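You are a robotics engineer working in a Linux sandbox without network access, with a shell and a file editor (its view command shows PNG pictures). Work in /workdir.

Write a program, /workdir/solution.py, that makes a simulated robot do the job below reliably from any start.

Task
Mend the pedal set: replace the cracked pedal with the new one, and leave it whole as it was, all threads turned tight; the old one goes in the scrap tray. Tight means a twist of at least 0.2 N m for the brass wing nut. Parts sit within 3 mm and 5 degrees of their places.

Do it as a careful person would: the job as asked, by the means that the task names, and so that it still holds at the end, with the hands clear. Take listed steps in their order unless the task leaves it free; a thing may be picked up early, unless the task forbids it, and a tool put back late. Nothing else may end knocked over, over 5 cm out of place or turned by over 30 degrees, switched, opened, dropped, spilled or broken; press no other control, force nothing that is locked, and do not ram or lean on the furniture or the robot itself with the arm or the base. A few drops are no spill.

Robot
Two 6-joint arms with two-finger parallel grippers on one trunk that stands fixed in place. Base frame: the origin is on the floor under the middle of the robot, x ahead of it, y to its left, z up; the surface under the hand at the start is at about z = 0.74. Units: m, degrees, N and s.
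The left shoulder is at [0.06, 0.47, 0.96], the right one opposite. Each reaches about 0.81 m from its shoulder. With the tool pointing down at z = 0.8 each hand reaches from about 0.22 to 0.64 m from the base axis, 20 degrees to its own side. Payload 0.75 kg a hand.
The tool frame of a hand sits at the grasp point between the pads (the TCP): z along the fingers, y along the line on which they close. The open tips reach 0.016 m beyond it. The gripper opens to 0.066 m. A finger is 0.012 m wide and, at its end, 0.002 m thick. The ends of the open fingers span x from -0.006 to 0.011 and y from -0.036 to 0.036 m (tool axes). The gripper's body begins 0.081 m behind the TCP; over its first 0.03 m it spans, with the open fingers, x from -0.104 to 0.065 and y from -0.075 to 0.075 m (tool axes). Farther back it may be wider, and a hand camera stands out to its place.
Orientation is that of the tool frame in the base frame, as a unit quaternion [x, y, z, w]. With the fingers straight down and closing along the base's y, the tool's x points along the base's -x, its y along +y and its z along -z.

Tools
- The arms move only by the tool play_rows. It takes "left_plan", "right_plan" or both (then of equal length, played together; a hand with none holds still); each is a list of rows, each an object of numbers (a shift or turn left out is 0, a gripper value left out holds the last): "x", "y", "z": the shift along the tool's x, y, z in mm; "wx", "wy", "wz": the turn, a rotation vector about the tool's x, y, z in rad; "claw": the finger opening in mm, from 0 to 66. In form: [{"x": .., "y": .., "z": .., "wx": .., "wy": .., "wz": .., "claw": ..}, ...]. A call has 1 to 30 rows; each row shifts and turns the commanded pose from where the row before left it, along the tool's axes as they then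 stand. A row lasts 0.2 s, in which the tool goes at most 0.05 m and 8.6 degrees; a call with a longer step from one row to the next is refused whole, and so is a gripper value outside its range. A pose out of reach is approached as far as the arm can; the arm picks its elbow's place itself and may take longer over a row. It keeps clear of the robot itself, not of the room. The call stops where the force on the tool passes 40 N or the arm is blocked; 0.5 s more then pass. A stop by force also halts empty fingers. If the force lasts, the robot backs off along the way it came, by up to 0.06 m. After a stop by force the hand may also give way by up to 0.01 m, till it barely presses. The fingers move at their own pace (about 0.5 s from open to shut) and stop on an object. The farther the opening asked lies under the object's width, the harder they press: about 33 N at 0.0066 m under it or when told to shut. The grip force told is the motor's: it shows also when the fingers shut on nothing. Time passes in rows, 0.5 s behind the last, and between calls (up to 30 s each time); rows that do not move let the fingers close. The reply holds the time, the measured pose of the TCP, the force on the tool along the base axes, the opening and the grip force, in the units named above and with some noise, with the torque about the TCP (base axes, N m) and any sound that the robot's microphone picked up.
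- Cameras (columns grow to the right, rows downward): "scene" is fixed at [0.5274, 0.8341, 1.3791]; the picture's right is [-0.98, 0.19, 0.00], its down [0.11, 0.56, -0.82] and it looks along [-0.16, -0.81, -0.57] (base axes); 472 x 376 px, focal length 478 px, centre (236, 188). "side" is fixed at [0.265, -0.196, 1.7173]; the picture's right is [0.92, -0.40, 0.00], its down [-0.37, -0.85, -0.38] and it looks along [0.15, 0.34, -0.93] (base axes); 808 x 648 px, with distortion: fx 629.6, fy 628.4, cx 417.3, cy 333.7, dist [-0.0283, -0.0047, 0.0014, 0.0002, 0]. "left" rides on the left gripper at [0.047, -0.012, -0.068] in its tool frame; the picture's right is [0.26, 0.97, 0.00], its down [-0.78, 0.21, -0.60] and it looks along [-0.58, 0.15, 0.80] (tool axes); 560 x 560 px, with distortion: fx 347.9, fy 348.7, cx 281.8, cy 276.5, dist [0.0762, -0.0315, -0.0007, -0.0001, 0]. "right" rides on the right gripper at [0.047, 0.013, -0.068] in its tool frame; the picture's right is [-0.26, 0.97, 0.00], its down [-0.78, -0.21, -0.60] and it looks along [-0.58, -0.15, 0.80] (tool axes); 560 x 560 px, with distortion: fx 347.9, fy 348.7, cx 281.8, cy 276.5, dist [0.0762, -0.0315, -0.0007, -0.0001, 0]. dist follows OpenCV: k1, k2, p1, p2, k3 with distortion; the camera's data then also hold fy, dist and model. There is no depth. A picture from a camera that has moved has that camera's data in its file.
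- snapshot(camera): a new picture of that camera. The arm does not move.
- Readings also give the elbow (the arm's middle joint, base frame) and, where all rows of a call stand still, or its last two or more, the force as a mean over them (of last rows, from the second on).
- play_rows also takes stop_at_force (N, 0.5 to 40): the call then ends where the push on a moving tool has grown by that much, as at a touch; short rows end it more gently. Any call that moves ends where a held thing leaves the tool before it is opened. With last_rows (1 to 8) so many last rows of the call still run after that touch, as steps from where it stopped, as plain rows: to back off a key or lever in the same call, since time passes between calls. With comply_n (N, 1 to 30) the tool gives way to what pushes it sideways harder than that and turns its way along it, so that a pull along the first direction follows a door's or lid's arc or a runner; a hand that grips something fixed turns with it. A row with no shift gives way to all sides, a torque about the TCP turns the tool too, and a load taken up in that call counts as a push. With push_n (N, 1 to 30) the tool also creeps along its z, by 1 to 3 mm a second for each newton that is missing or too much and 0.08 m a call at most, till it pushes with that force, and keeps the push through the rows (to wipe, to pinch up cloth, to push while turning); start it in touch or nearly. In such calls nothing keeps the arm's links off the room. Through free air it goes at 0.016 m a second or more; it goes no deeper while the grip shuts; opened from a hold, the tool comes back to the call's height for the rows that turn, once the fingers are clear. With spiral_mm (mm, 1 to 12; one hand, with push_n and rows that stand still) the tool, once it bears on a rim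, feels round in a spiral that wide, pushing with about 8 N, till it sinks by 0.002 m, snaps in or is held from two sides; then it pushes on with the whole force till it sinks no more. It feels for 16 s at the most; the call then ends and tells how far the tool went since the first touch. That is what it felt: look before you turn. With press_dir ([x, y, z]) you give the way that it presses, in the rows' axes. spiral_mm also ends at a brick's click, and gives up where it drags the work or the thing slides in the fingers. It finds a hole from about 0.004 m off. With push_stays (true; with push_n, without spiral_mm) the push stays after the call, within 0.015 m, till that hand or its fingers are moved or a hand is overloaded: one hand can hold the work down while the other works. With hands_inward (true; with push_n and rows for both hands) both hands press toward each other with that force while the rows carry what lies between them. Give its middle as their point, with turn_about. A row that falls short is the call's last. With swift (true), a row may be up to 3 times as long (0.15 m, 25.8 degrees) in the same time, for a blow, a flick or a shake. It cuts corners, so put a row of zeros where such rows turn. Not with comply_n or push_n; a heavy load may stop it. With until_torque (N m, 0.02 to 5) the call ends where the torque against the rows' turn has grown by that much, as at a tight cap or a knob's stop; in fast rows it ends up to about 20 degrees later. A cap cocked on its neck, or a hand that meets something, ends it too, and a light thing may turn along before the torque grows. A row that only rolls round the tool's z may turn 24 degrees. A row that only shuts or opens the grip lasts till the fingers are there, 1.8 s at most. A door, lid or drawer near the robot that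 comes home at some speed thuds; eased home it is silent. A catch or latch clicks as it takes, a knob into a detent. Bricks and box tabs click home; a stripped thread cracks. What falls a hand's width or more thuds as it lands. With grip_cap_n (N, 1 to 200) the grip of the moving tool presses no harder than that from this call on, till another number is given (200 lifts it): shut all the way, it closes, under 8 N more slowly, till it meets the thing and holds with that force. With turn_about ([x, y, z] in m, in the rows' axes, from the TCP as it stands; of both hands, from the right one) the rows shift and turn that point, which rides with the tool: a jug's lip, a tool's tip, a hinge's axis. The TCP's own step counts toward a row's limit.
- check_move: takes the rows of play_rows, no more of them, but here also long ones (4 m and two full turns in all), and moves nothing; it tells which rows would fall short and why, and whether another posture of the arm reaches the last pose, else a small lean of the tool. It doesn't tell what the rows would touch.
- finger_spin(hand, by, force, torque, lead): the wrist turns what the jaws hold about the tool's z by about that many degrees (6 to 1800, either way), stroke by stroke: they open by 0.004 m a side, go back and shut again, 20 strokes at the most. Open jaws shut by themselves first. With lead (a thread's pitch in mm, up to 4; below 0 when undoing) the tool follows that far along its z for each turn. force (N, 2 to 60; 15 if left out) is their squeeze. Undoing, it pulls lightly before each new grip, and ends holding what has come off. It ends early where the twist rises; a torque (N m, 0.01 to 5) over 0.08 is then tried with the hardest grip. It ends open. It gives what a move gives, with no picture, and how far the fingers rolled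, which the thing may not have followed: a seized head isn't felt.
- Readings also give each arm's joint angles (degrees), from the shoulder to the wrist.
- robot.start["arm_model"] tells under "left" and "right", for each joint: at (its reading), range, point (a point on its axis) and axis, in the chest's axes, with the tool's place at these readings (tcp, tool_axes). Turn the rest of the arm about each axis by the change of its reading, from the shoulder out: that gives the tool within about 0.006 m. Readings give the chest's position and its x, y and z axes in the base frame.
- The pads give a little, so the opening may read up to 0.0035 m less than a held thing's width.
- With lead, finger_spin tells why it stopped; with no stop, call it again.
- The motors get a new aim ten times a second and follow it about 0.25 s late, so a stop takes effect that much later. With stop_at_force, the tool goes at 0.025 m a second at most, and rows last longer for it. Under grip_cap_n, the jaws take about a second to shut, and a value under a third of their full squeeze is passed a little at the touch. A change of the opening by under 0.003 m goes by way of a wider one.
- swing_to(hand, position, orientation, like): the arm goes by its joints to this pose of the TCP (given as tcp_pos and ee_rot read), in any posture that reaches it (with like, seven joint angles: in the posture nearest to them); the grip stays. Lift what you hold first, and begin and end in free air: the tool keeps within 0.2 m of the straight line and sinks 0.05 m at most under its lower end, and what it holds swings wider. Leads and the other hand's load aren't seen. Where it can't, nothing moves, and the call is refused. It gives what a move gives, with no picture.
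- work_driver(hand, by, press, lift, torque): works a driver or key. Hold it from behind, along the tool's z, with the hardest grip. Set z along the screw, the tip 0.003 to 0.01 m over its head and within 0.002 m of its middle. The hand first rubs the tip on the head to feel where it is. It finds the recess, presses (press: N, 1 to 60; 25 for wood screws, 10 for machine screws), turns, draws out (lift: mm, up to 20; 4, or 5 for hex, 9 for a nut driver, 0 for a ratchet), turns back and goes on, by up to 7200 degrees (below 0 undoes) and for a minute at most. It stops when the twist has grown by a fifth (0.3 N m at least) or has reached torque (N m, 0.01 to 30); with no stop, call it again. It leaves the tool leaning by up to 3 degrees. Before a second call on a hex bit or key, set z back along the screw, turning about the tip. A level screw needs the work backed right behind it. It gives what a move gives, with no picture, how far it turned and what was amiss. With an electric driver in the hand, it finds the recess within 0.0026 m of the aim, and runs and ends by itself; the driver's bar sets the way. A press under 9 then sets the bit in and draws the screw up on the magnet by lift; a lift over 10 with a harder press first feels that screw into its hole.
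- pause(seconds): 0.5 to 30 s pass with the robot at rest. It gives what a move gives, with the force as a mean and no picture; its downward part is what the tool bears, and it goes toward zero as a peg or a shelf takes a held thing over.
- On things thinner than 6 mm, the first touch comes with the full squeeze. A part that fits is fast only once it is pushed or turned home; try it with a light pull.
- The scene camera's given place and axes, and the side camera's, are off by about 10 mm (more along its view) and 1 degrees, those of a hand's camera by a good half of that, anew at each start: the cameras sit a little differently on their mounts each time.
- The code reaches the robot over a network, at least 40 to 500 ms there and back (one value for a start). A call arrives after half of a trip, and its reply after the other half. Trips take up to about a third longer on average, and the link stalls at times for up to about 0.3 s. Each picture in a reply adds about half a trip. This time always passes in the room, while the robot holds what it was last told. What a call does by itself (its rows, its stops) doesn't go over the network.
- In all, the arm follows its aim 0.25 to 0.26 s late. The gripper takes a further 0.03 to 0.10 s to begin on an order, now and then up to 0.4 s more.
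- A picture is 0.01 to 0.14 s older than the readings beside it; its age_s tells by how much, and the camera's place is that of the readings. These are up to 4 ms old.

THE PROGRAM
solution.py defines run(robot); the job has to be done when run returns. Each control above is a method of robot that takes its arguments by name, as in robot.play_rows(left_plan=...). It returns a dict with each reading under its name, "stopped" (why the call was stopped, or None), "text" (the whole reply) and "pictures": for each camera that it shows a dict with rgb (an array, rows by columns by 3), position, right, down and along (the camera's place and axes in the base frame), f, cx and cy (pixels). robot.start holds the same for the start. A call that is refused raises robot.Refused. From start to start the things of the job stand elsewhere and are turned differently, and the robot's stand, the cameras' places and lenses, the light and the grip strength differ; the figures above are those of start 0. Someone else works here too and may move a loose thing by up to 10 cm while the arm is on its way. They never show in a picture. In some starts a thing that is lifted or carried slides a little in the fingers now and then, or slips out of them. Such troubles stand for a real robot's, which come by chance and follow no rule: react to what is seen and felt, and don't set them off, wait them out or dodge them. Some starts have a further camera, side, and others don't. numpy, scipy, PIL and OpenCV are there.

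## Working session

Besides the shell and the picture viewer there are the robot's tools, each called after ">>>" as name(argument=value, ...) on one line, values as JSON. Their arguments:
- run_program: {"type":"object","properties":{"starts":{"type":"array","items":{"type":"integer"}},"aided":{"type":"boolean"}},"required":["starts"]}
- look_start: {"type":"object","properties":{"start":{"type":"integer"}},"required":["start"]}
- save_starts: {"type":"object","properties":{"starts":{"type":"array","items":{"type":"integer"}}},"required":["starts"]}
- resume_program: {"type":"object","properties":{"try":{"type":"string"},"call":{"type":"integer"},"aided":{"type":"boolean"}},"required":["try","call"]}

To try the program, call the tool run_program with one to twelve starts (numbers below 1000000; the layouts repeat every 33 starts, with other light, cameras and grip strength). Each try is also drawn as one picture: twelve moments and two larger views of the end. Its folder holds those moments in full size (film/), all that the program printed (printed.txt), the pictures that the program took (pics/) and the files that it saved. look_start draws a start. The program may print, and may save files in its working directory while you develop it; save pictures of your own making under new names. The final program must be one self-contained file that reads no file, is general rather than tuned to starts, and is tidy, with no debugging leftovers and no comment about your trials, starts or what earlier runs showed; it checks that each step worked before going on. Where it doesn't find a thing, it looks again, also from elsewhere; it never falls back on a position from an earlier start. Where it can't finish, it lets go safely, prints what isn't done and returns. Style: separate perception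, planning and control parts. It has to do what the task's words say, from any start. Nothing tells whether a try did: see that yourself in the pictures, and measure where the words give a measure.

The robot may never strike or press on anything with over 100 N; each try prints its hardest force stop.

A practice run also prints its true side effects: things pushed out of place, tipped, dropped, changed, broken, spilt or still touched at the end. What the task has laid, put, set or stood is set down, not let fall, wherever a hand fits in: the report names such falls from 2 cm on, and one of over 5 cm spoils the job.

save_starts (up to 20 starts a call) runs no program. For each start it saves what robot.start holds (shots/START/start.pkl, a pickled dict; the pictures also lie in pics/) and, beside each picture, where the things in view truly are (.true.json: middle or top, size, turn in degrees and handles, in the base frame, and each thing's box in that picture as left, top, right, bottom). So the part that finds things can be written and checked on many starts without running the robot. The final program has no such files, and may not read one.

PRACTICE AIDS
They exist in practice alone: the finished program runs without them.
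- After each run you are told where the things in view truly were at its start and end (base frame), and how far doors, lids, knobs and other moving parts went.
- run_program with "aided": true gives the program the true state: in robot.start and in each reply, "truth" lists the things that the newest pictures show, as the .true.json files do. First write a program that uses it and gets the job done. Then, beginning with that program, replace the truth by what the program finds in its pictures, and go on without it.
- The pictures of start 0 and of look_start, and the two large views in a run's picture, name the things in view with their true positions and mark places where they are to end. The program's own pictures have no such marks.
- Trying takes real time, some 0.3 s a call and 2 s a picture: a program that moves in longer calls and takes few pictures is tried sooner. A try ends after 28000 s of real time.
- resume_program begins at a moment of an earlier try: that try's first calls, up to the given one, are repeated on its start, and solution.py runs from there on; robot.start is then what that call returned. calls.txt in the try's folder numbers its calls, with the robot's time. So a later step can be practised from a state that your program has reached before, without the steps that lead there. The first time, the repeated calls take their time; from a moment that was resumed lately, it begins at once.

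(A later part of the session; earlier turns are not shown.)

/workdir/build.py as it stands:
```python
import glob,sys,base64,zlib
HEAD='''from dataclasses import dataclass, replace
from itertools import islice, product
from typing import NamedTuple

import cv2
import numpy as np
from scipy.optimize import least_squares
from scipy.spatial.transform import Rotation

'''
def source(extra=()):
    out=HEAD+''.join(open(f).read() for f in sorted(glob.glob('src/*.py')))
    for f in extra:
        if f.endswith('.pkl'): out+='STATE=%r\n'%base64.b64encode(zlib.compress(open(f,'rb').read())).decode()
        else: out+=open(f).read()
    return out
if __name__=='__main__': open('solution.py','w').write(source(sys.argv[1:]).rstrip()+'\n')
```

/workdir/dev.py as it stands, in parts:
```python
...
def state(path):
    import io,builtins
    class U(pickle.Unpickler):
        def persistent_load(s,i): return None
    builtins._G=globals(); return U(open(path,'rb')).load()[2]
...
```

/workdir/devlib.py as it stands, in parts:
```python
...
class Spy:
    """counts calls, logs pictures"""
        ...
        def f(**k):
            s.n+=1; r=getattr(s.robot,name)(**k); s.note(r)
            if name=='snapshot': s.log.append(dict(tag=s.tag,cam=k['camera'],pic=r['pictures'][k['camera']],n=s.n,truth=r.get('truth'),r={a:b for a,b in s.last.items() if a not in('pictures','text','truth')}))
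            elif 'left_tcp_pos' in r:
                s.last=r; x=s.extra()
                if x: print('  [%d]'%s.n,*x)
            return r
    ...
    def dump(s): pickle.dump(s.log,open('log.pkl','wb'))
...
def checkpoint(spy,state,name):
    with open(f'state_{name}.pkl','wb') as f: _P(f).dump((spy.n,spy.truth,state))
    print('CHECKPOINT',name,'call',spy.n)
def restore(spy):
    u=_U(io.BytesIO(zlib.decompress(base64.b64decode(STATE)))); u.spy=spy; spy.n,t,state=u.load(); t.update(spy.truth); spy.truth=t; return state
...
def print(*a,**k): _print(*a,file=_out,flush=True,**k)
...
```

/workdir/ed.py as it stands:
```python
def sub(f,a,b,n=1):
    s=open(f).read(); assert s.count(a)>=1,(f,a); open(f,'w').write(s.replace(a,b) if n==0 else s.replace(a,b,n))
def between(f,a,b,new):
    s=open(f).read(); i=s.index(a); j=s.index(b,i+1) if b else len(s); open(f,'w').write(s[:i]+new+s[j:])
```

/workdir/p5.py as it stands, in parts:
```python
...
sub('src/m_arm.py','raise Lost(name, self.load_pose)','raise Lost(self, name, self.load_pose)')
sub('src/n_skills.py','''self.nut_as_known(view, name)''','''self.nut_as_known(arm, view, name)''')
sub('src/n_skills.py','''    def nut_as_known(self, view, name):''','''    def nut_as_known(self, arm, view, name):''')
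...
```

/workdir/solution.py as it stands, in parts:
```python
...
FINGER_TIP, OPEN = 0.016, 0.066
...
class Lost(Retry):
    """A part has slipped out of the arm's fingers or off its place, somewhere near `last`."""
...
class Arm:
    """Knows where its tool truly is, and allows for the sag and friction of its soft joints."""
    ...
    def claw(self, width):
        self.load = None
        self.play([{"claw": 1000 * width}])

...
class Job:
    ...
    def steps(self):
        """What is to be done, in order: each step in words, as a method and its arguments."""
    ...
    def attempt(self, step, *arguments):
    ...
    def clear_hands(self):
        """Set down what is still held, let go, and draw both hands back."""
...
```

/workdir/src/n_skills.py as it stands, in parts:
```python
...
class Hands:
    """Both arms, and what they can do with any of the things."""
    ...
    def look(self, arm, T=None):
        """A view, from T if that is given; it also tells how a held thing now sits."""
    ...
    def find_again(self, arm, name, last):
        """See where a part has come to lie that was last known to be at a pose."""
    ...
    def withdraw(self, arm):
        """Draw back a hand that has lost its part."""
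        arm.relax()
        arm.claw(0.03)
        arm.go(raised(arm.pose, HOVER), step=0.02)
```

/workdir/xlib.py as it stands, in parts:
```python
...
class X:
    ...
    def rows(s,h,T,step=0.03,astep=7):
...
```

```bash
cd /workdir && python3 - <<'E'
from ed import *
sub('src/n_skills.py','        arm.claw(0.03)\n','        arm.claw(np.clip(arm.width, 0.012, OPEN))\n')
E
cat > e.py <<'E'
import random
TRAP={'on':0,'left':None}; DROPS=globals().get('DROPS',()); LAST=globals().get('LAST',99)
_play=Arm.play
def _trapped(self,rows,**o):
    if TRAP['on'] and self.load and TRAP['left'] is not None:
        if TRAP['left']<len(rows):
            k=TRAP['left']; TRAP['left']=None; rows=[dict(r) for r in rows[:k+3]]; rows[k]['claw']=min(66,1000*self.width+5)
            name=self.load; self.load=None; _play(self,rows); _play(self,[{'claw':0}]); print('  TRAP',name); raise Lost(self,name,self.load_pose)
        TRAP['left']-=len(rows)
    _play(self,rows,**o)
Arm.play=_trapped
def _wrap(f):
    def g(*a):
        TRAP['on']+=1
        try: return f(*a)
        finally: TRAP['on']-=1
    return g
Hands.lift=_wrap(Hands.lift); Hands.carry=_wrap(Hands.carry)
def run(robot):
    import time
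    R=Spy(robot); rnd=random.Random(str(robot.start['left_tcp_pos'])+str(robot.start['right_tcp_pos']))
    try:
        J=restore(R) if 'STATE' in globals() else Job(R); J.k=getattr(J,'k',0); J.scene.__dict__.setdefault('holds',{})
        if getattr(J,'lost',None): J.hands.withdraw(J.lost[0]); J.hands.find_again(*J.lost); J.lost=None
        for words,step,*a in J.steps()[J.k:LAST]:
            R.tag=step.__name__+''.join('_'+x.replace(' ','') for x in a)
            print('==',R.tag,'call',R.n,'t %.0f'%R.last['t'],'cpu %.0f'%time.process_time())
            TRAP['left']=rnd.randint(2,22) if J.k+1 in DROPS else None
            J.attempt(step,*a); J.lost=None; J.k+=1; checkpoint(R,J,str(J.k))
        if J.k==14: J.clear_hands()
        _print('done',R.n,'t %.0f'%R.last['t'])
    except Exception as e:
        import traceback; print(traceback.format_exc()[-700:]); _print('FAILED',R.tag,R.n,repr(e)[:150])
        for A in J.hands.arms.values(): A.load=None; A.look()
    finally: R.dump()
E
cat > mk.sh <<'E'
#!/bin/bash
# mk.sh "python settings" [state.pkl]
echo "$1" > cfg.py; python3 build.py devlib.py $2 cfg.py e.py; python3 -m pyflakes solution.py 2>/dev/null | grep -v "redefin\|imported" | head
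E
chmod +x mk.sh; ./mk.sh "LAST=4" runs/030_start8/state_drop264.pkl
```

```text
(no output)
```

>>> resume_program(try="030_start8", call=264)

```text
start 8: the program ran to its end; ended at 1112 s after 265 calls; force stops 2, the hardest at 56 N; side effects: none; picture: runs/031_start8/film.png
truly, at the start (base frame, m): pedal housing middle [0.539, 0.15, 0.783], turned -84.0 degrees; left pedal middle [0.503, 0.213, 0.779], turned -84.0 degrees; middle pedal middle [0.51, 0.147, 0.779], turned -84.0 degrees; new pedal middle [0.542, -0.055, 0.75], turned -103.0 degrees; housing cover middle [0.539, 0.15, 0.815], turned -84.0 degrees; brass wing nut middle [0.548, 0.244, 0.822], turned -84.0 degrees; brass wing nut middle [0.567, 0.06, 0.822], turned -84.0 degrees; cracked pedal middle [0.516, 0.081, 0.779], turned -84.0 degrees; brass scrap top [0.55, -0.214, 0.744], turned 81.0 degrees; hammer rest rail middle [0.532, 0.392, 0.748], turned -1.0 degrees; felt hammer head middle [0.439, 0.465, 0.779], turned -90.0 degrees; felt hammer head middle [0.439, 0.497, 0.779], turned -90.0 degrees; felt hammer head middle [0.439, 0.529, 0.779], turned -90.0 degrees; scrap tray middle [0.55, -0.214, 0.754], turned 81.0 degrees; head rack middle [0.435, 0.545, 0.761], turned -90.0 degrees
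truly, at the end (base frame, m): pedal housing middle [0.383, 0.083, 0.783], turned -91.0 degrees; left pedal middle [0.354, 0.15, 0.779], turned -91.0 degrees; middle pedal middle [0.353, 0.084, 0.779], turned -91.0 degrees; new pedal middle [0.491, -0.308, 0.75], turned -100.0 degrees; housing cover middle [0.383, 0.083, 0.815], turned -91.0 degrees; brass wing nut middle [0.419, 0.302, 0.746], turned 92.0 degrees; brass wing nut middle [0.399, -0.009, 0.822], turned -91.0 degrees; cracked pedal middle [0.352, 0.017, 0.779], turned -91.0 degrees; brass scrap top [0.55, -0.214, 0.744], turned 81.0 degrees; hammer rest rail middle [0.532, 0.392, 0.748], turned -1.0 degrees; felt hammer head middle [0.439, 0.465, 0.779], turned -90.0 degrees; felt hammer head middle [0.439, 0.497, 0.779], turned -90.0 degrees; felt hammer head middle [0.439, 0.529, 0.779], turned -90.0 degrees; white mailer left front ear middle [0.368, -0.564, 0.741], turned to -0.0 degrees (shut 90.0, open 0.0); head rack middle [0.435, 0.545, 0.761], turned -90.0 degrees; felt hammer head middle [0.439, 0.561, 0.779], turned -90.0 degrees
truly, parts that move: white mailer left front ear turns from 90 (shut) to 0 (open) degrees: -0 at the start, -0 to -0 on the way, -0 at the end; white mailer left inner wall turns from 90 (shut) to 0 (open) degrees: 0 at the start, 0 to 0 on the way, 0 at the end; white mailer left wall top turns from 90 (shut) to 0 (open) degrees: 0 at the start, 0 to 0 on the way, 0 at the end; white mailer left outer wall turns from 90 (shut) to 0 (open) degrees: -0 at the start, -0 to -0 on the way, -0 at the end; white mailer left back ear turns from 90 (shut) to 0 (open) degrees: 0 at the start, 0 to 0 on the way, 0 at the end
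FAILED take_off_leftnut 527 Stuck('the left nut cannot be taken from where it lies')
```

```bash
cd /workdir && ls && wc -l src/*.py && cat runs/031_start8/trace.txt | cut -c1-220 | head -150
```

```text
build.py
cfg.py
close.pkl
ctl.py
dev.py
devlib.py
dry.py
e.py
e2.py
ed.py
fall.py
fing.py
fing2.py
fing3.py
fm.pkl
fr.npy
fr.py
g.npy
g1.pkl
g1.py
g2.pkl
g2.py
g3.py
g4.pkl
g4.py
geo.py
mk.sh
mont.py
nom.pkl
p1.py
p2.py
p3.py
p4.py
p5.py
pics
reach.py
runs
shots
solution.py
src
src_bak3
src_bak4
src_bak5
src_bak6
start0
t1.py
t10.py
t11.py
t12.py
t13.py
t14.py
t15.py
t16.py
t17.py
t18.py
t19.py
t2.py
t20.py
t21.py
t22.py
t23.py
t24.py
t25.py
t26.py
t27.py
t28.py
t29.py
t3.py
t30.py
t31.py
t32.py
t33.py
t34.py
t35.py
t36.py
t37.py
t38.py
t4.py
t5.py
t6.py
t7.py
t8.py
t9.py
tab.py
tr.sh
v
vis.py
vl.py
vv.py
x28.py
xl.py
xlib.py
   143 src/a_geometry.py
   259 src/b_vision.py
   212 src/c_models.py
   319 src/d_finding.py
    83 src/d_gone.py
    80 src/e_hand_eye.py
    73 src/g_scene.py
   318 src/h_planning.py
   223 src/m_arm.py
   348 src/n_skills.py
   114 src/o_fitting.py
   106 src/p_threads.py
   268 src/r_job.py
  2546 total
  fallen [339.47 328.88 757.25] 174 180 0.94 163 [0.92 0.95 0.95] 8 next 0.78
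  fallen [339.69 328.66 757.87] -6 179 0.92 276 [0.85 0.95 0.98 0.95 0.89] 9 next 0.74
== take_off_leftnut call 279 t 543 cpu 16
 righting left True [179.39 109.6  145.   145.  ] [367.  300.  750.9]
  track freely 0.83 n 52 [-0.56  0.23 -0.82  6.87 28.87 30.19] [ 0.33  0.45  0.42 10.77  7.04  8.43]
  reach left nut [-1.17  1.05 -1.57 -3.49 -8.52  1.95]
  [294] stopped in row 1 (left hand): the force on the tool passed its limit at 56 N (the readings are from after the stop); the commanded pose is now the measured one
  width 0.0365
  held firm 0.30 18 [ -0.14  -0.01  -0.19 -30.61  -1.4   -0.02] slid 0.42 26 [ -5.8    0.04   3.78 -19.68  38.58   0.07] 
  held firm 0.05 3 [ -0.17   0.01  -1.98 -21.06  -0.16  -0.  ] slid 0.07 4 [  -4.85    0.02   -0.85  -55.04 -103.04    2.89] 
  [304] stopped in row 1 (left hand): the force on the tool passed its limit at 54 N (the readings are from after the stop); the commanded pose is now the measured one
  lay left nut [10.24 -0.83 -5.25  2.37 33.35  3.71] [-14.7   2.5  20.1]
  fallen [334.55 328.87 758.43] 172 180 0.98 179 [1.   1.   0.94] 7 next 0.79
  fallen [334.18 328.47 758.97] 172 180 0.96 300 [1.   1.   0.94 1.   0.89] 9 next 0.75
 righting left True [179.97 109.99 145.   145.  ] [351. 300. 751.]
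  track freely 0.84 n 53 [ 0.02 -1.18 -1.49 -8.4   0.48 -3.86] [0.33 0.42 0.4  9.7  6.96 7.26]
  reach left nut [ 0.26  0.45 -0.38 -5.33  1.79 -5.98]
  width 0.0364
  held firm 0.66 35 [ -0.64  -0.21   0.14 -46.88   7.75   0.88] slid 0.69 38 [ -1.41   0.03   1.24 -45.92  16.18   0.57] 
  held firm 0.80 43 [ -0.49  -0.12   0.95 -17.33   6.66   0.89] slid 0.87 46 [ 0.17 -0.07 -0.98 60.61 67.8   2.69] 
  lay left nut [ 0.6   0.88 -0.03 -1.08 -2.55  0.32] [-2.8  3.1  4.4]
  fallen [353.8  300.81 749.33] 90 119 0.95 173 [0.98 0.97 0.9 ] 8 next 0.61
  fallen [353.55 300.67 749.77] 90 120 0.95 289 [1.   0.97 0.84 0.97 0.98] 9 next 0.63
 righting left True [120.01  50.01 145.   145.  ] [351.   300.   744.98]
  track freely 0.77 n 48 [-0.2   0.37 -0.2  -2.67  9.71  5.55] [ 0.35  0.58  0.39 13.8   8.26 14.71]
  reach left nut [ 0.44 -0.27 -1.14 -0.39 -2.39  1.53]
  width 0.0365
  held firm 0.59 33 [   0.11   -0.16    1.21 -105.94    0.43   -0.11] slid 0.76 42 [   3.23   -0.25   -1.02 -115.12 -107.6     5.82] SLID
  held firm 0.72 39 [-0.19 -0.08 -0.33 30.89  3.53 -0.01] slid 0.78 45 [-1.96 -0.11  2.59  4.99 32.05 -0.05] 
  lay left nut [-0.54  0.41  0.02  0.01 -3.   -1.61] [-1.   0.5  3.8]
  fallen [362.32 299.05 750.07] 95 119 0.96 177 [0.9  1.   0.98] 6 next 0.64
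  fallen [362.56 299.07 750.32] 95 120 0.96 292 [0.86 1.   0.97 0.97 1.  ] 9 next 0.59
 righting left True [119.88  49.88 145.   145.  ] [359.   300.   744.97]
  track freely 0.68 n 57 [  0.02   0.93   0.07  22.49 -45.42  -1.96] [ 0.34  0.56  0.34 10.76  6.06 17.64]
  reach left nut [-0.84  0.29 -2.53 -1.39  0.12 -0.45]
  width 0.0364
  held firm 0.51 39 [ 0.18  0.11 -2.84 -9.55  1.88 -0.11] slid 0.55 42 [ -4.93   0.12  -1.7  -25.64 188.03  -1.64] 
   ease [-0.    0.12  9.48] [-0.1  0.4 -6. ]
  held firm 0.47 35 [-0.22  0.21  0.07 35.66  7.1  -0.2 ] slid 0.57 40 [-0.15  0.24 -1.89 66.05 91.38 -0.35] 
  held firm 0.42 30 [ 0.09  0.06 -1.09 26.73 16.49 -0.06] slid 0.58 39 [-0.85  0.18 -1.36 59.44 98.49 -0.28] SLID
  lay left nut [ -1.27  -1.76   4.23 -15.05  15.79   2.92] [2.9 0.4 7.9]
  fallen [372.88 298.9  750.98] 107 120 0.98 181 [0.97 0.98 0.98] 4 next 0.75
  fallen [372.74 298.84 750.96] 107 120 0.98 302 [0.95 1.   0.98 0.97 0.98] 8 next 0.62
 righting left True [119.95  49.95 145.   145.  ] [375.   300.   744.98]
  track freely 0.87 n 54 [-0.38  0.17 -0.06  0.73  3.94  4.66] [ 0.35  0.59  0.39 14.09  8.16 15.05]
  reach left nut [-0.18  1.78 -0.23 -0.88  6.24 -0.92]
  width 0.0369
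  held firm 0.54 29 [  0.86   0.04   1.21  21.86 -11.11   0.02] slid 0.80 43 [   2.44   -0.09    0.44  -14.52 -107.55   -0.09] SLID
  held firm 0.78 42 [  0.55  -0.02  -1.2   -6.41 -12.83  -0.05] slid 0.78 42 [-0.37 -0.04  0.24  6.    9.71  0.27] 
  lay left nut [-0.47 -0.08  0.26 -4.96  5.    2.67] [-3.7  3.4  6.5]
  fallen [387.58 298.12 749.12] 85 119 0.96 173 [1.   0.87 1.  ] 7 next 0.57
  fallen [387.74 298.32 749.85] 85 120 0.97 295 [1.   0.89 1.   0.98 0.98] 9 next 0.64
 righting left True [120.18  50.18 145.   145.  ] [391.   300.   744.99]
  track freely 0.84 n 52 [-0.11  0.69 -0.07 -0.61  7.87  3.39] [ 0.35  0.58  0.4  13.77  8.17 14.79]
  reach left nut [ 0.76 -0.31 -0.25  0.31  8.22  3.51]
  width 0.0365
  held firm 0.60 33 [  0.11  -0.18  -1.21 -78.86  -6.68  -0.13] slid 0.75 40 [  1.75  -0.21  -2.36 -77.14 -92.54   3.84] SLID
  held firm 0.77 41 [-0.16 -0.1  -0.5   5.57  4.86 -0.03] slid 0.72 39 [-0.46 -0.12 -0.04 -3.88 16.98 -0.08] 
  lay left nut [ 1.93  0.04  0.04 -0.35  1.01 10.44] [-3.3  3.7  8.6]
  fallen [400.42 301.74 749.74] 88 120 0.95 174 [0.88 0.98 0.98] 6 next 0.65
  fallen [400.68 301.73 750.37] 88 121 0.96 293 [0.89 0.98 0.98 0.93 1.  ] 7 next 0.58
 righting left True [120.79  50.79 145.   145.  ] [399.   300.   745.04]
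  track freely 0.85 n 53 [-0.24  0.51 -0.04 -3.02  5.31  0.53] [ 0.35  0.58  0.4  14.13  8.13 14.69]
  reach left nut [ 0.43  0.35 -0.38 -2.7  -0.28  3.5 ]
  width 0.0367
  held firm 0.75 41 [  0.26  -0.03   0.91 -56.11 -17.5   -0.02] slid 0.81 44 [  0.64  -0.03   0.94 -57.84 -47.7   -0.01] 
  held firm 0.69 38 [ 0.61  0.09 -1.19 26.15 -7.84  0.07] slid 0.75 41 [-0.68  0.03  0.85 -5.86  5.46 -0.31] 
  lay left nut [ 0.37  0.42 -0.31 -5.28 -0.62  2.8 ] [ 0.2 -0.7  5.8]
  fallen [408.97 300.68 749.69] 91 120 0.97 172 [1.   0.95 0.95] 7 next 0.62
  fallen [409.19 300.61 749.97] 92 120 0.96 289 [1.   0.95 0.95 0.93 0.98] 9 next 0.57
Traceback (most recent call last):
  File "solution.py", line 2646, in run
    J.attempt(step,*a); J.lost=None; J.k+=1; checkpoint(R,J,str(J.k))
    ~~~~~~~~~^^^^^^^^^
  File "solution.py", line 2315, in attempt
    return step(*arguments)
  File "solution.py", line 2448, in take_off
    self.make_ready(name)
    ~~~~~~~~~~~~~~~^^^^^^
  File "solution.py", line 2500, in make_ready
    raise Stuck(f"the {name} cannot be taken from where it lies")
<run_path>.Stuck: the left nut cannot be taken from where it lies
```

```bash
cd /workdir && cat src/a_geometry.py src/c_models.py src/g_scene.py
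```

```text
# ======================================================================================
# Geometry
# ======================================================================================

UP = np.array([0.0, 0.0, 1.0])
DOWN_AXES = np.diag([-1.0, 1.0, -1.0])
rad = np.radians


def unit(v):
    v = np.asarray(v, float)
    return v / np.maximum(np.linalg.norm(v, axis=-1, keepdims=True), 1e-12)


def norm(v):
    return float(np.linalg.norm(v))


def wrap(angle, period=2 * np.pi):
    return (angle + period / 2) % period - period / 2


def rotation(vector):
    return cv2.Rodrigues(np.asarray(vector, float))[0]


def rotvec(R):
    return Rotation.from_matrix(R).as_rotvec()


def frame(R=None, p=(0, 0, 0)):
    T = np.eye(4)
    T[:3, 3] = p
    if R is not None:
        T[:3, :3] = R
    return T


def shift(x=0.0, y=0.0, z=0.0):
    return frame(None, (x, y, z))


def level(x, y, z, yaw):
    """The frame of a thing that stands upright."""
    return frame(rotation([0, 0, yaw]), (x, y, z))


def downward(p, yaw=0.0, pitch=0.0):
    """A tool pose with the fingers down; a positive pitch leans the wrist toward `yaw`."""
    return frame(rotation([0, 0, yaw]) @ rotation([0, pitch, 0]) @ DOWN_AXES, p)


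def raised(T, by):
    return shift(z=by) @ T


def twist(v):
    return frame(rotation(v[3:6]), v[:3])


def untwist(T):
    return np.r_[T[:3, 3], rotvec(T[:3, :3])]


def inv(T):
    return frame(T[:3, :3].T, -T[:3, :3].T @ T[:3, 3])


def apply(T, points):
    return np.asarray(points, float) @ T[:3, :3].T + T[:3, 3]


def yaw_of(T):
    return float(np.arctan2(T[1, 0], T[0, 0]))


def tilt_of(T):
    return float(np.arccos(np.clip(T[2, 2], -1, 1)))


def blend(A, B, t):
    """The pose a share `t` of the way from A to B."""
    turn = rotvec(A[:3, :3].T @ B[:3, :3])
    return frame(A[:3, :3] @ rotation(turn * t), A[:3, 3] + t * (B[:3, 3] - A[:3, 3]))


class Chain:
    """Kinematics of one arm, from the model in robot.start."""

    JOINTS = [0, 1, 3, 4, 5, 6]

    def __init__(self, model, chest):
        pick = self.JOINTS
        self.axes = unit(np.array(model["axis"])[pick]) @ chest[:3, :3].T
        self.points = apply(chest, np.array(model["point"])[pick])
        self.zero = rad(model["at"])[pick]
        self.limits = rad(model["range"])[pick]
        axes = Rotation.from_matrix(np.array(model["tool_axes"]).T).as_matrix()
        self.tool = chest @ frame(axes, model["tcp"])
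        self.shoulder = self.points[1]
        self.span = norm(self.points[2] - self.points[1]) + norm(self.points[4] - self.points[2])
        self.hand_length = norm(self.tool[:3, 3] - self.points[4])
        self.roll_sense = np.sign(self.axes[5] @ self.tool[:3, 2])

    def forward(self, q, jacobian=False):
        T, axes, points = np.eye(4), [], []
        for axis, point, angle in zip(self.axes, self.points, q - self.zero):
            axes.append(T[:3, :3] @ axis)
            points.append(T[:3, :3] @ point + T[:3, 3])
            R = rotation(axis * angle)
            T = T @ frame(R, point - R @ point)
        T = T @ self.tool
        if not jacobian:
            return T
        return T, np.vstack([np.cross(axes, T[:3, 3] - points).T, np.array(axes).T])

    def inverse(self, T, q):
        """The joint angles for T that are reached from `q`."""
        q = q.copy()
        for _ in range(40):
            F, J = self.forward(q, True)
            error = np.r_[T[:3, 3] - F[:3, 3], rotvec(T[:3, :3] @ F[:3, :3].T)]
            if abs(error).max() < 2e-6:
                break
            step = np.linalg.solve(J.T @ J + 1e-7 * np.eye(6), J.T @ error)
            q += step / max(1.0, abs(step).max() / 0.5)
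            q[2] = max(q[2], 0.02)
        return q

    def roll_to(self, q, T):
        """`q` with the last joint turned so that the tool's x is nearest to that of T."""
        return q + np.eye(6)[5] * self.roll_sense * yaw_of(inv(self.forward(q)) @ T)

    def stretch(self, T):
        """The distance from the shoulder to the wrist, less the most it can be."""
        return norm(apply(T, [0, 0, -self.hand_length]) - self.shoulder) - self.span

    def within_reach(self, T):
        """The pose, drawn toward the shoulder as far as need be."""
        way = unit(apply(T, [0, 0, -self.hand_length]) - self.shoulder)
        return shift(*(-way * max(0.0, self.stretch(T) + 0.002))) @ T


# ======================================================================================
# Perception: what the things look like
# ======================================================================================

# A finger's outline against the picture, as (x, distance out from the pad, z) in tool axes:
# across the tip, back along the pad's far side, and back along the near outer side.
FINGER_EDGES = np.array([[[0.0069, 0.0001, 0.0166], [-0.0041, 0.0001, 0.0163]],
                         [[-0.0022, 0.0001, 0.0158], [-0.0254, 0.0065, -0.0482]],
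                         [[0.0080, 0.0025, 0.0158], [0.0175, 0.0225, -0.0312]]])
FINGER_TIP, OPEN = 0.016, 0.066
BENCH = 0.74

# The pedal set in its own frame: x to the player's right, y to the back, z up from the bench.
HALF_LENGTH, HALF_WIDTH = 0.125, 0.0675
PEDAL_SEAT, BAR_SEAT, RIM_TOP, COVER_TOP = 0.029, 0.044, 0.056, 0.072
STUD_TOP, HANDLE_TOP = 0.086, 0.0944
STUD_X, PIVOT_Y = 0.092, 0.018
SLOTS = (-0.06, 0.0, 0.06)
SLOT = SLOTS[-1]                    # the new pedal bends to the right, so this is its slot
PITCH, THREAD = 0.001, 0.007        # THREAD: how far over its seat a nut comes free
TRAY_FLOOR = 0.004
VARNISH = rad(8)


def camera_mount(hand):
    """Where a hand's camera is meant to sit (camera to tool)."""
    side = 1 if hand == "right" else -1
    along = unit([-0.5770, -0.1526 * side, 0.8023])
    right = unit([-0.1526 * side, 0.5770, 0])
    return frame(np.stack([right, np.cross(along, right), along], 1),
                 [0.0474, 0.0125 * side, -0.0675])


def finger_edges(width, side):
    edges = FINGER_EDGES.copy()
    edges[..., 1] = side * (edges[..., 1] + width / 2)
    return edges


def finger_shape(width):
    shape = Shape()
    for side in (-1, 1):
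        tip, far, near = finger_edges(width, side)
        inward = np.array([0, -side, 0])
        for edge, out, first, last, count in ((tip, inward, 0.15, 0.85, 6),
                                              (far, inward, 0.04, 1.0, 24),
                                              (near, np.array([1, 0, 0]), 0.04, 1.0, 20)):
            points = edge[0] + np.linspace(first, last, count)[:, None] * (edge[1] - edge[0])
            facing = unit([0.047, 0, -0.068] - points)
            shape.add(points, edge[1] - edge[0], facing, out, crease=True,
                      contrast=BRIGHTER)
    return shape


def circle(radius, count):
    angle = np.arange(count) * 2 * np.pi / count
    return radius * np.c_[np.cos(angle), np.sin(angle)]


def nut_shape():
    radius, height, thickness = 0.0065, 0.0098, 0.0014
    shape = Shape()
    shape.ring([0, 0, height], radius, 20, bevel=0.0005, crease=True)
    shape.ring([0, 0, 0], radius, 20, face=-UP, bevel=0.0005)
    shape.ring([0, 0, height], 0.0034, 12, hole=True, crease=True, contrast=-BRIGHTER)
    shape.prism(circle(radius, 20), 0, height, "s", step=0.002)
    shape.box([-0.0055, -0.0055, 0], [0.0055, 0.0055, height], "")
    wing = Shape()
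    wing.prism([(0.006, 0.003), (0.0118, 0.005), (0.0183, 0.0126), (0.0187, 0.017),
                (0.015, 0.0193), (0.010, 0.018), (0.0055, height)], -thickness, thickness,
               "tsb", step=0.002)
    wing.keep(wing.points[:, 0] > 0.0072)
    wing.box([0.006, 0.007, -thickness], [0.0175, 0.0175, thickness], "")
    for yaw in (0, np.pi):
        shape.include(wing, level(0, 0, 0, yaw) @ frame(rotation([np.pi / 2, 0, 0])))
    return shape


def pad_solids(bend):
    """A pedal's foot pad, bent to the right (1), to the left (-1) or straight (0)."""
    shape = Shape()
    for middle, half, front, back in ((0.003, 0.0095, -0.102, -0.082), (0.008, 0.014, -0.122, -0.102),
                                      (0.0135, 0.0165, -0.14, -0.122), (0.016, 0.013, -0.152, -0.14)):
        shape.box([bend * middle - half, front, 0], [bend * middle + half, back, 0.0064], "")
    return shape


def pedal_shape():
    """The right-hand pedal; x = 0 runs along its shank, y is that of the housing."""
    shape = Shape()
    shape.box([-0.008, -0.082, 0], [0.008, 0.0933, 0.0125], "tb", bevel=0.0005,
              contrast=LESS_GOLDEN)
    shape.keep(shape.points[:, 1] > -0.081)
    shape.ring([0, 0.0822, 0.0205], 0.0067, 16, bevel=0.0005)
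    shape.box([-0.005, 0.077, 0.0125], [0.005, 0.087, 0.0205], "")
    pad = Shape()
    pad.prism([(-0.0073, -0.0823), (-0.0061, -0.121), (-0.0021, -0.1373), (0.0033, -0.1485),
               (0.0097, -0.1532), (0.0215, -0.1532), (0.030, -0.147), (0.0317, -0.1387),
               (0.0275, -0.1222), (0.0074, -0.0823)], 0, 0.0064, bevel=0.001, step=0.004,
              contrast=LESS_GOLDEN)
    pad.keep(pad.points[:, 1] < -0.1)
    pad.include(pad_solids(1))
    pin = Shape()
    pin.prism(circle(0.0025, 12), 0.009, 0.019, "ts", step=0.002)
    pin.box([-0.002, -0.002, 0.008], [0.002, 0.002, 0.0185], "")
    for side in (-1, 1):
        shape.include(pin, frame(rotation([0, side * np.pi / 2, 0]), [0, PIVOT_Y, 0.006]))
    return shape.include(pad)


def bar_shape():
    shape = Shape()
    shape.box([-0.106, -0.012, 0], [0.106, 0.012, 0.012], bevel=0.0003, contrast=-BRIGHTER,
              step=0.004)
    for x in (-STUD_X, STUD_X):
        shape.ring([x, 0, 0.012], 0.0033, 12, hole=True, crease=True, contrast=-BRIGHTER)
    return shape


def cover_shape(contrast=ANY):
    top, handle = COVER_TOP - RIM_TOP, HANDLE_TOP - RIM_TOP
    shape = Shape()
    shape.box([-HALF_LENGTH, -HALF_WIDTH, 0], [HALF_LENGTH, HALF_WIDTH, top], "tb",
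              VARNISH, bevel=0.0025, contrast=contrast, step=0.006)
    shape.box([-0.0462, -0.021, top], [0.0462, 0.021, handle], "")
    for side in (-1, 1):
        shape.ring([side * 0.026, 0, handle], 0.0109, 24, hole=True, crease=True,
                   contrast=-BRIGHTER)
        shape.ring([side * STUD_X, PIVOT_Y, top], 0.0035, 12, hole=True, crease=True,
                   contrast=-BRIGHTER)
    return shape


def tray_shape():
    shape = Shape()
    for z, length, width, face in ((0.0254, 0.1507, 0.0478, UP), (0.004, 0.15, 0.0476, -UP)):
        for side in (-1, 1):
            shape.line([-0.138, side * width, z], [0.138, side * width, z], [0, side, 0], face,
                       step=0.008, contrast=-REDDER, bevel=0.001)
            shape.line([side * length, -0.035, z], [side * length, 0.035, z], [side, 0, 0], face,
                       contrast=-REDDER, bevel=0.001)
    shape.box([-0.15, -0.0475, 0.004], [0.15, 0.0475, 0.0254], "")
    return shape


def housing_shape(cover=True, bar=True, empty_slot=None):
    """The housing with the parts that are in it."""
    shape = Shape()
    shape.prism([(-HALF_LENGTH, -HALF_WIDTH), (HALF_LENGTH, -HALF_WIDTH),
                 (HALF_LENGTH, HALF_WIDTH), (-HALF_LENGTH, HALF_WIDTH)], 0.0003, RIM_TOP, "sb",
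                VARNISH, bevel=0.001, contrast=BLUER, step=0.006)
    for x in set(SLOTS) - {empty_slot}:
        shape.box([x - 0.008, -0.082, PEDAL_SEAT], [x + 0.008, 0.0933, 0.0425], "")
        shape.include(pad_solids(np.sign(x)), shift(x, 0, PEDAL_SEAT))
    for x in (-STUD_X, STUD_X):
        shape.box([x - 0.0025, PIVOT_Y - 0.0025, BAR_SEAT], [x + 0.0025, PIVOT_Y + 0.0025, STUD_TOP],
                  "")
    if cover:
        shape.box([-HALF_LENGTH, -HALF_WIDTH, 0], [HALF_LENGTH, HALF_WIDTH, RIM_TOP], "")
        lid = cover_shape(BLUER)
        lid.keep((lid.points[:, 2] > 0.001) & (abs(abs(lid.points[:, 0]) - STUD_X)
                                               + abs(lid.points[:, 1] - PIVOT_Y) > 0.008))
        return shape.include(lid, shift(z=RIM_TOP))
    return shape.include(open_top_shape()).include(bar_shape() if bar else Shape(),
                                                   shift(0, PIVOT_Y, BAR_SEAT))


def open_top_shape():
    """The slotted walls and the bearing blocks, as they show with the cover off."""
    def between_slots(end, gap):
        cuts = [-end] + [x + side * gap for x in SLOTS for side in (-1, 1)] + [end]
        return zip(cuts[::2], cuts[1::2])

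    shape = Shape()
    for left, right in between_slots(HALF_LENGTH, 0.0097):
        for front, back in ((-HALF_WIDTH, -0.05), (0.0525, HALF_WIDTH)):
            shape.box([left, front, 0], [right, back, RIM_TOP], "t", crease=True, bevel=0.0005)
    for left, right in ((-HALF_LENGTH, -0.11), (0.11, HALF_LENGTH)):
        shape.box([left, -0.05, 0], [right, 0.0525, RIM_TOP], "t", crease=True, bevel=0.0005)
    x, y = abs(shape.points[:, :2]).T
    shape.keep((x < 0.111) | (x > HALF_LENGTH - 0.001) | (y > HALF_WIDTH - 0.001))
    for left, right in between_slots(0.1066, 0.0087):
        shape.box([left, 0.006, 0], [right, 0.03, 0.0435], "t", crease=True, contrast=-BRIGHTER,
                  step=0.004)
    shape.box([-HALF_LENGTH, -HALF_WIDTH, 0], [HALF_LENGTH, HALF_WIDTH, 0.012], "")
    return shape


@dataclass(eq=False)
class Kind:
    """A kind of loose thing, and how the fingers hold it."""
    shape: Shape
    period: float                   # the turn after which it is the same
    grip: np.ndarray = None         # the tool's pose in its frame
    width: float = 0.0              # the opening while it is held
    opening: float = 0.0            # the opening to come at it with
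    alongs: tuple = (0.0,)          # how far from that grip it may be held for sliding it


NUT = Kind(nut_shape(), np.pi, downward([0, 0, 0.0205]), 0.0122, 0.03)
WINGS = replace(NUT, width=0.036, opening=0.054)        # a nut held across the tips of its wings
PEDAL = Kind(pedal_shape(), 2 * np.pi, downward([0, -0.02, 0.018], -np.pi / 2), 0.0156, 0.036,
             (-0.055, 0, 0.06, 0.08, 0.1))
BAR = Kind(bar_shape(), np.pi, downward([0, 0, 0.0185]), 0.0232, 0.044, (0, -0.05, 0.05, -0.09, 0.09))
COVER = Kind(cover_shape(), 2 * np.pi, downward([0, 0, 0.036]), 0.0418, OPEN, (0, -0.025, 0.025))
HOUSING = Kind(housing_shape(), 2 * np.pi, shift(z=RIM_TOP) @ COVER.grip, 0.0418, OPEN)
TRAY = Kind(tray_shape(), np.pi)

# The nut's hub is an octagon, whose flats lie this far from the plane of the wings.
FLATS = rad(22.5)


# ======================================================================================
# Perception: what is known of the scene
# ======================================================================================

KINDS = {"housing": HOUSING, "tray": TRAY, "cover": COVER, "bar": BAR, "left nut": NUT,
         "right nut": NUT, "old pedal": PEDAL, "new pedal": PEDAL}


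class Scene:
    """Where the things lie, and which parts are in the housing."""

    def __init__(self):
        self.bench = BenchMap()
        self.poses = {}
        self.seated = {"left nut", "right nut", "cover", "bar", "old pedal"}
        self.askew = {}                 # a seated part's frame in that of its place
        self.holds = {}                 # for a part that is to be held in another way than usual

    def seat(self, name):
        """The place of a part in the housing's frame."""
        if KINDS[name] is PEDAL:
            return shift(SLOT, 0, PEDAL_SEAT)
        return {"left nut": shift(-STUD_X, PIVOT_Y, COVER_TOP),
                "right nut": shift(STUD_X, PIVOT_Y, COVER_TOP),
                "cover": shift(0, 0, RIM_TOP), "bar": shift(0, PIVOT_Y, BAR_SEAT)}[name]

    def place(self, name):
        return self.poses["housing"] @ self.seat(name)

    def pose(self, name):
        if name in self.seated:
            return self.place(name) @ self.askew.get(name, np.eye(4))
        return self.poses[name]

    def twins(self, name):
        """The poses of the things that look like this one."""
        poses = [self.pose(other) for other in {*self.poses, *self.seated}
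                 if other != name and KINDS[other] is KINDS[name]]
        if KINDS[name] is PEDAL:
            poses += [self.poses["housing"] @ shift(x, 0, PEDAL_SEAT) for x in SLOTS if x != SLOT]
        return poses

    def forget(self, name):
        self.poses.pop(name, None)
        self.askew.pop(name, None)
        self.seated.discard(name)

    def note_fallen(self, name, pose):
        """Note that a part lies flat on the bench, back in its place, or in some other way."""
        self.forget(name)
        off, kind = inv(self.place(name)) @ pose, KINDS[name]
        if kind is NUT and norm(off[:2, 3]) < 0.003 and tilt_of(off) < rad(12):
            self.seated.add(name)
            self.askew[name] = level(0, 0, np.clip(off[2, 3], 0, THREAD), yaw_of(off))
        elif (norm(off[:3, 3]) < 0.003 and tilt_of(off) < rad(2)
              and abs(wrap(yaw_of(off), kind.period)) < rad(4)):
            self.seated.add(name)
        else:
            self.poses[name] = upright(pose) if lies_flat(pose) else pose
            self.bench.claim(kind.shape, pose)

    def kind(self, name):
        if name != "housing":
            return self.holds.get(name, KINDS[name])
        empty = None if self.seated & {"old pedal", "new pedal"} else SLOT
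        return replace(HOUSING, shape=housing_shape("cover" in self.seated, "bar" in self.seated,
                                                    empty))

    def things(self, *but):
        return [(self.kind(name).shape, pose) for name, pose in self.poses.items()
                if name not in but]
```

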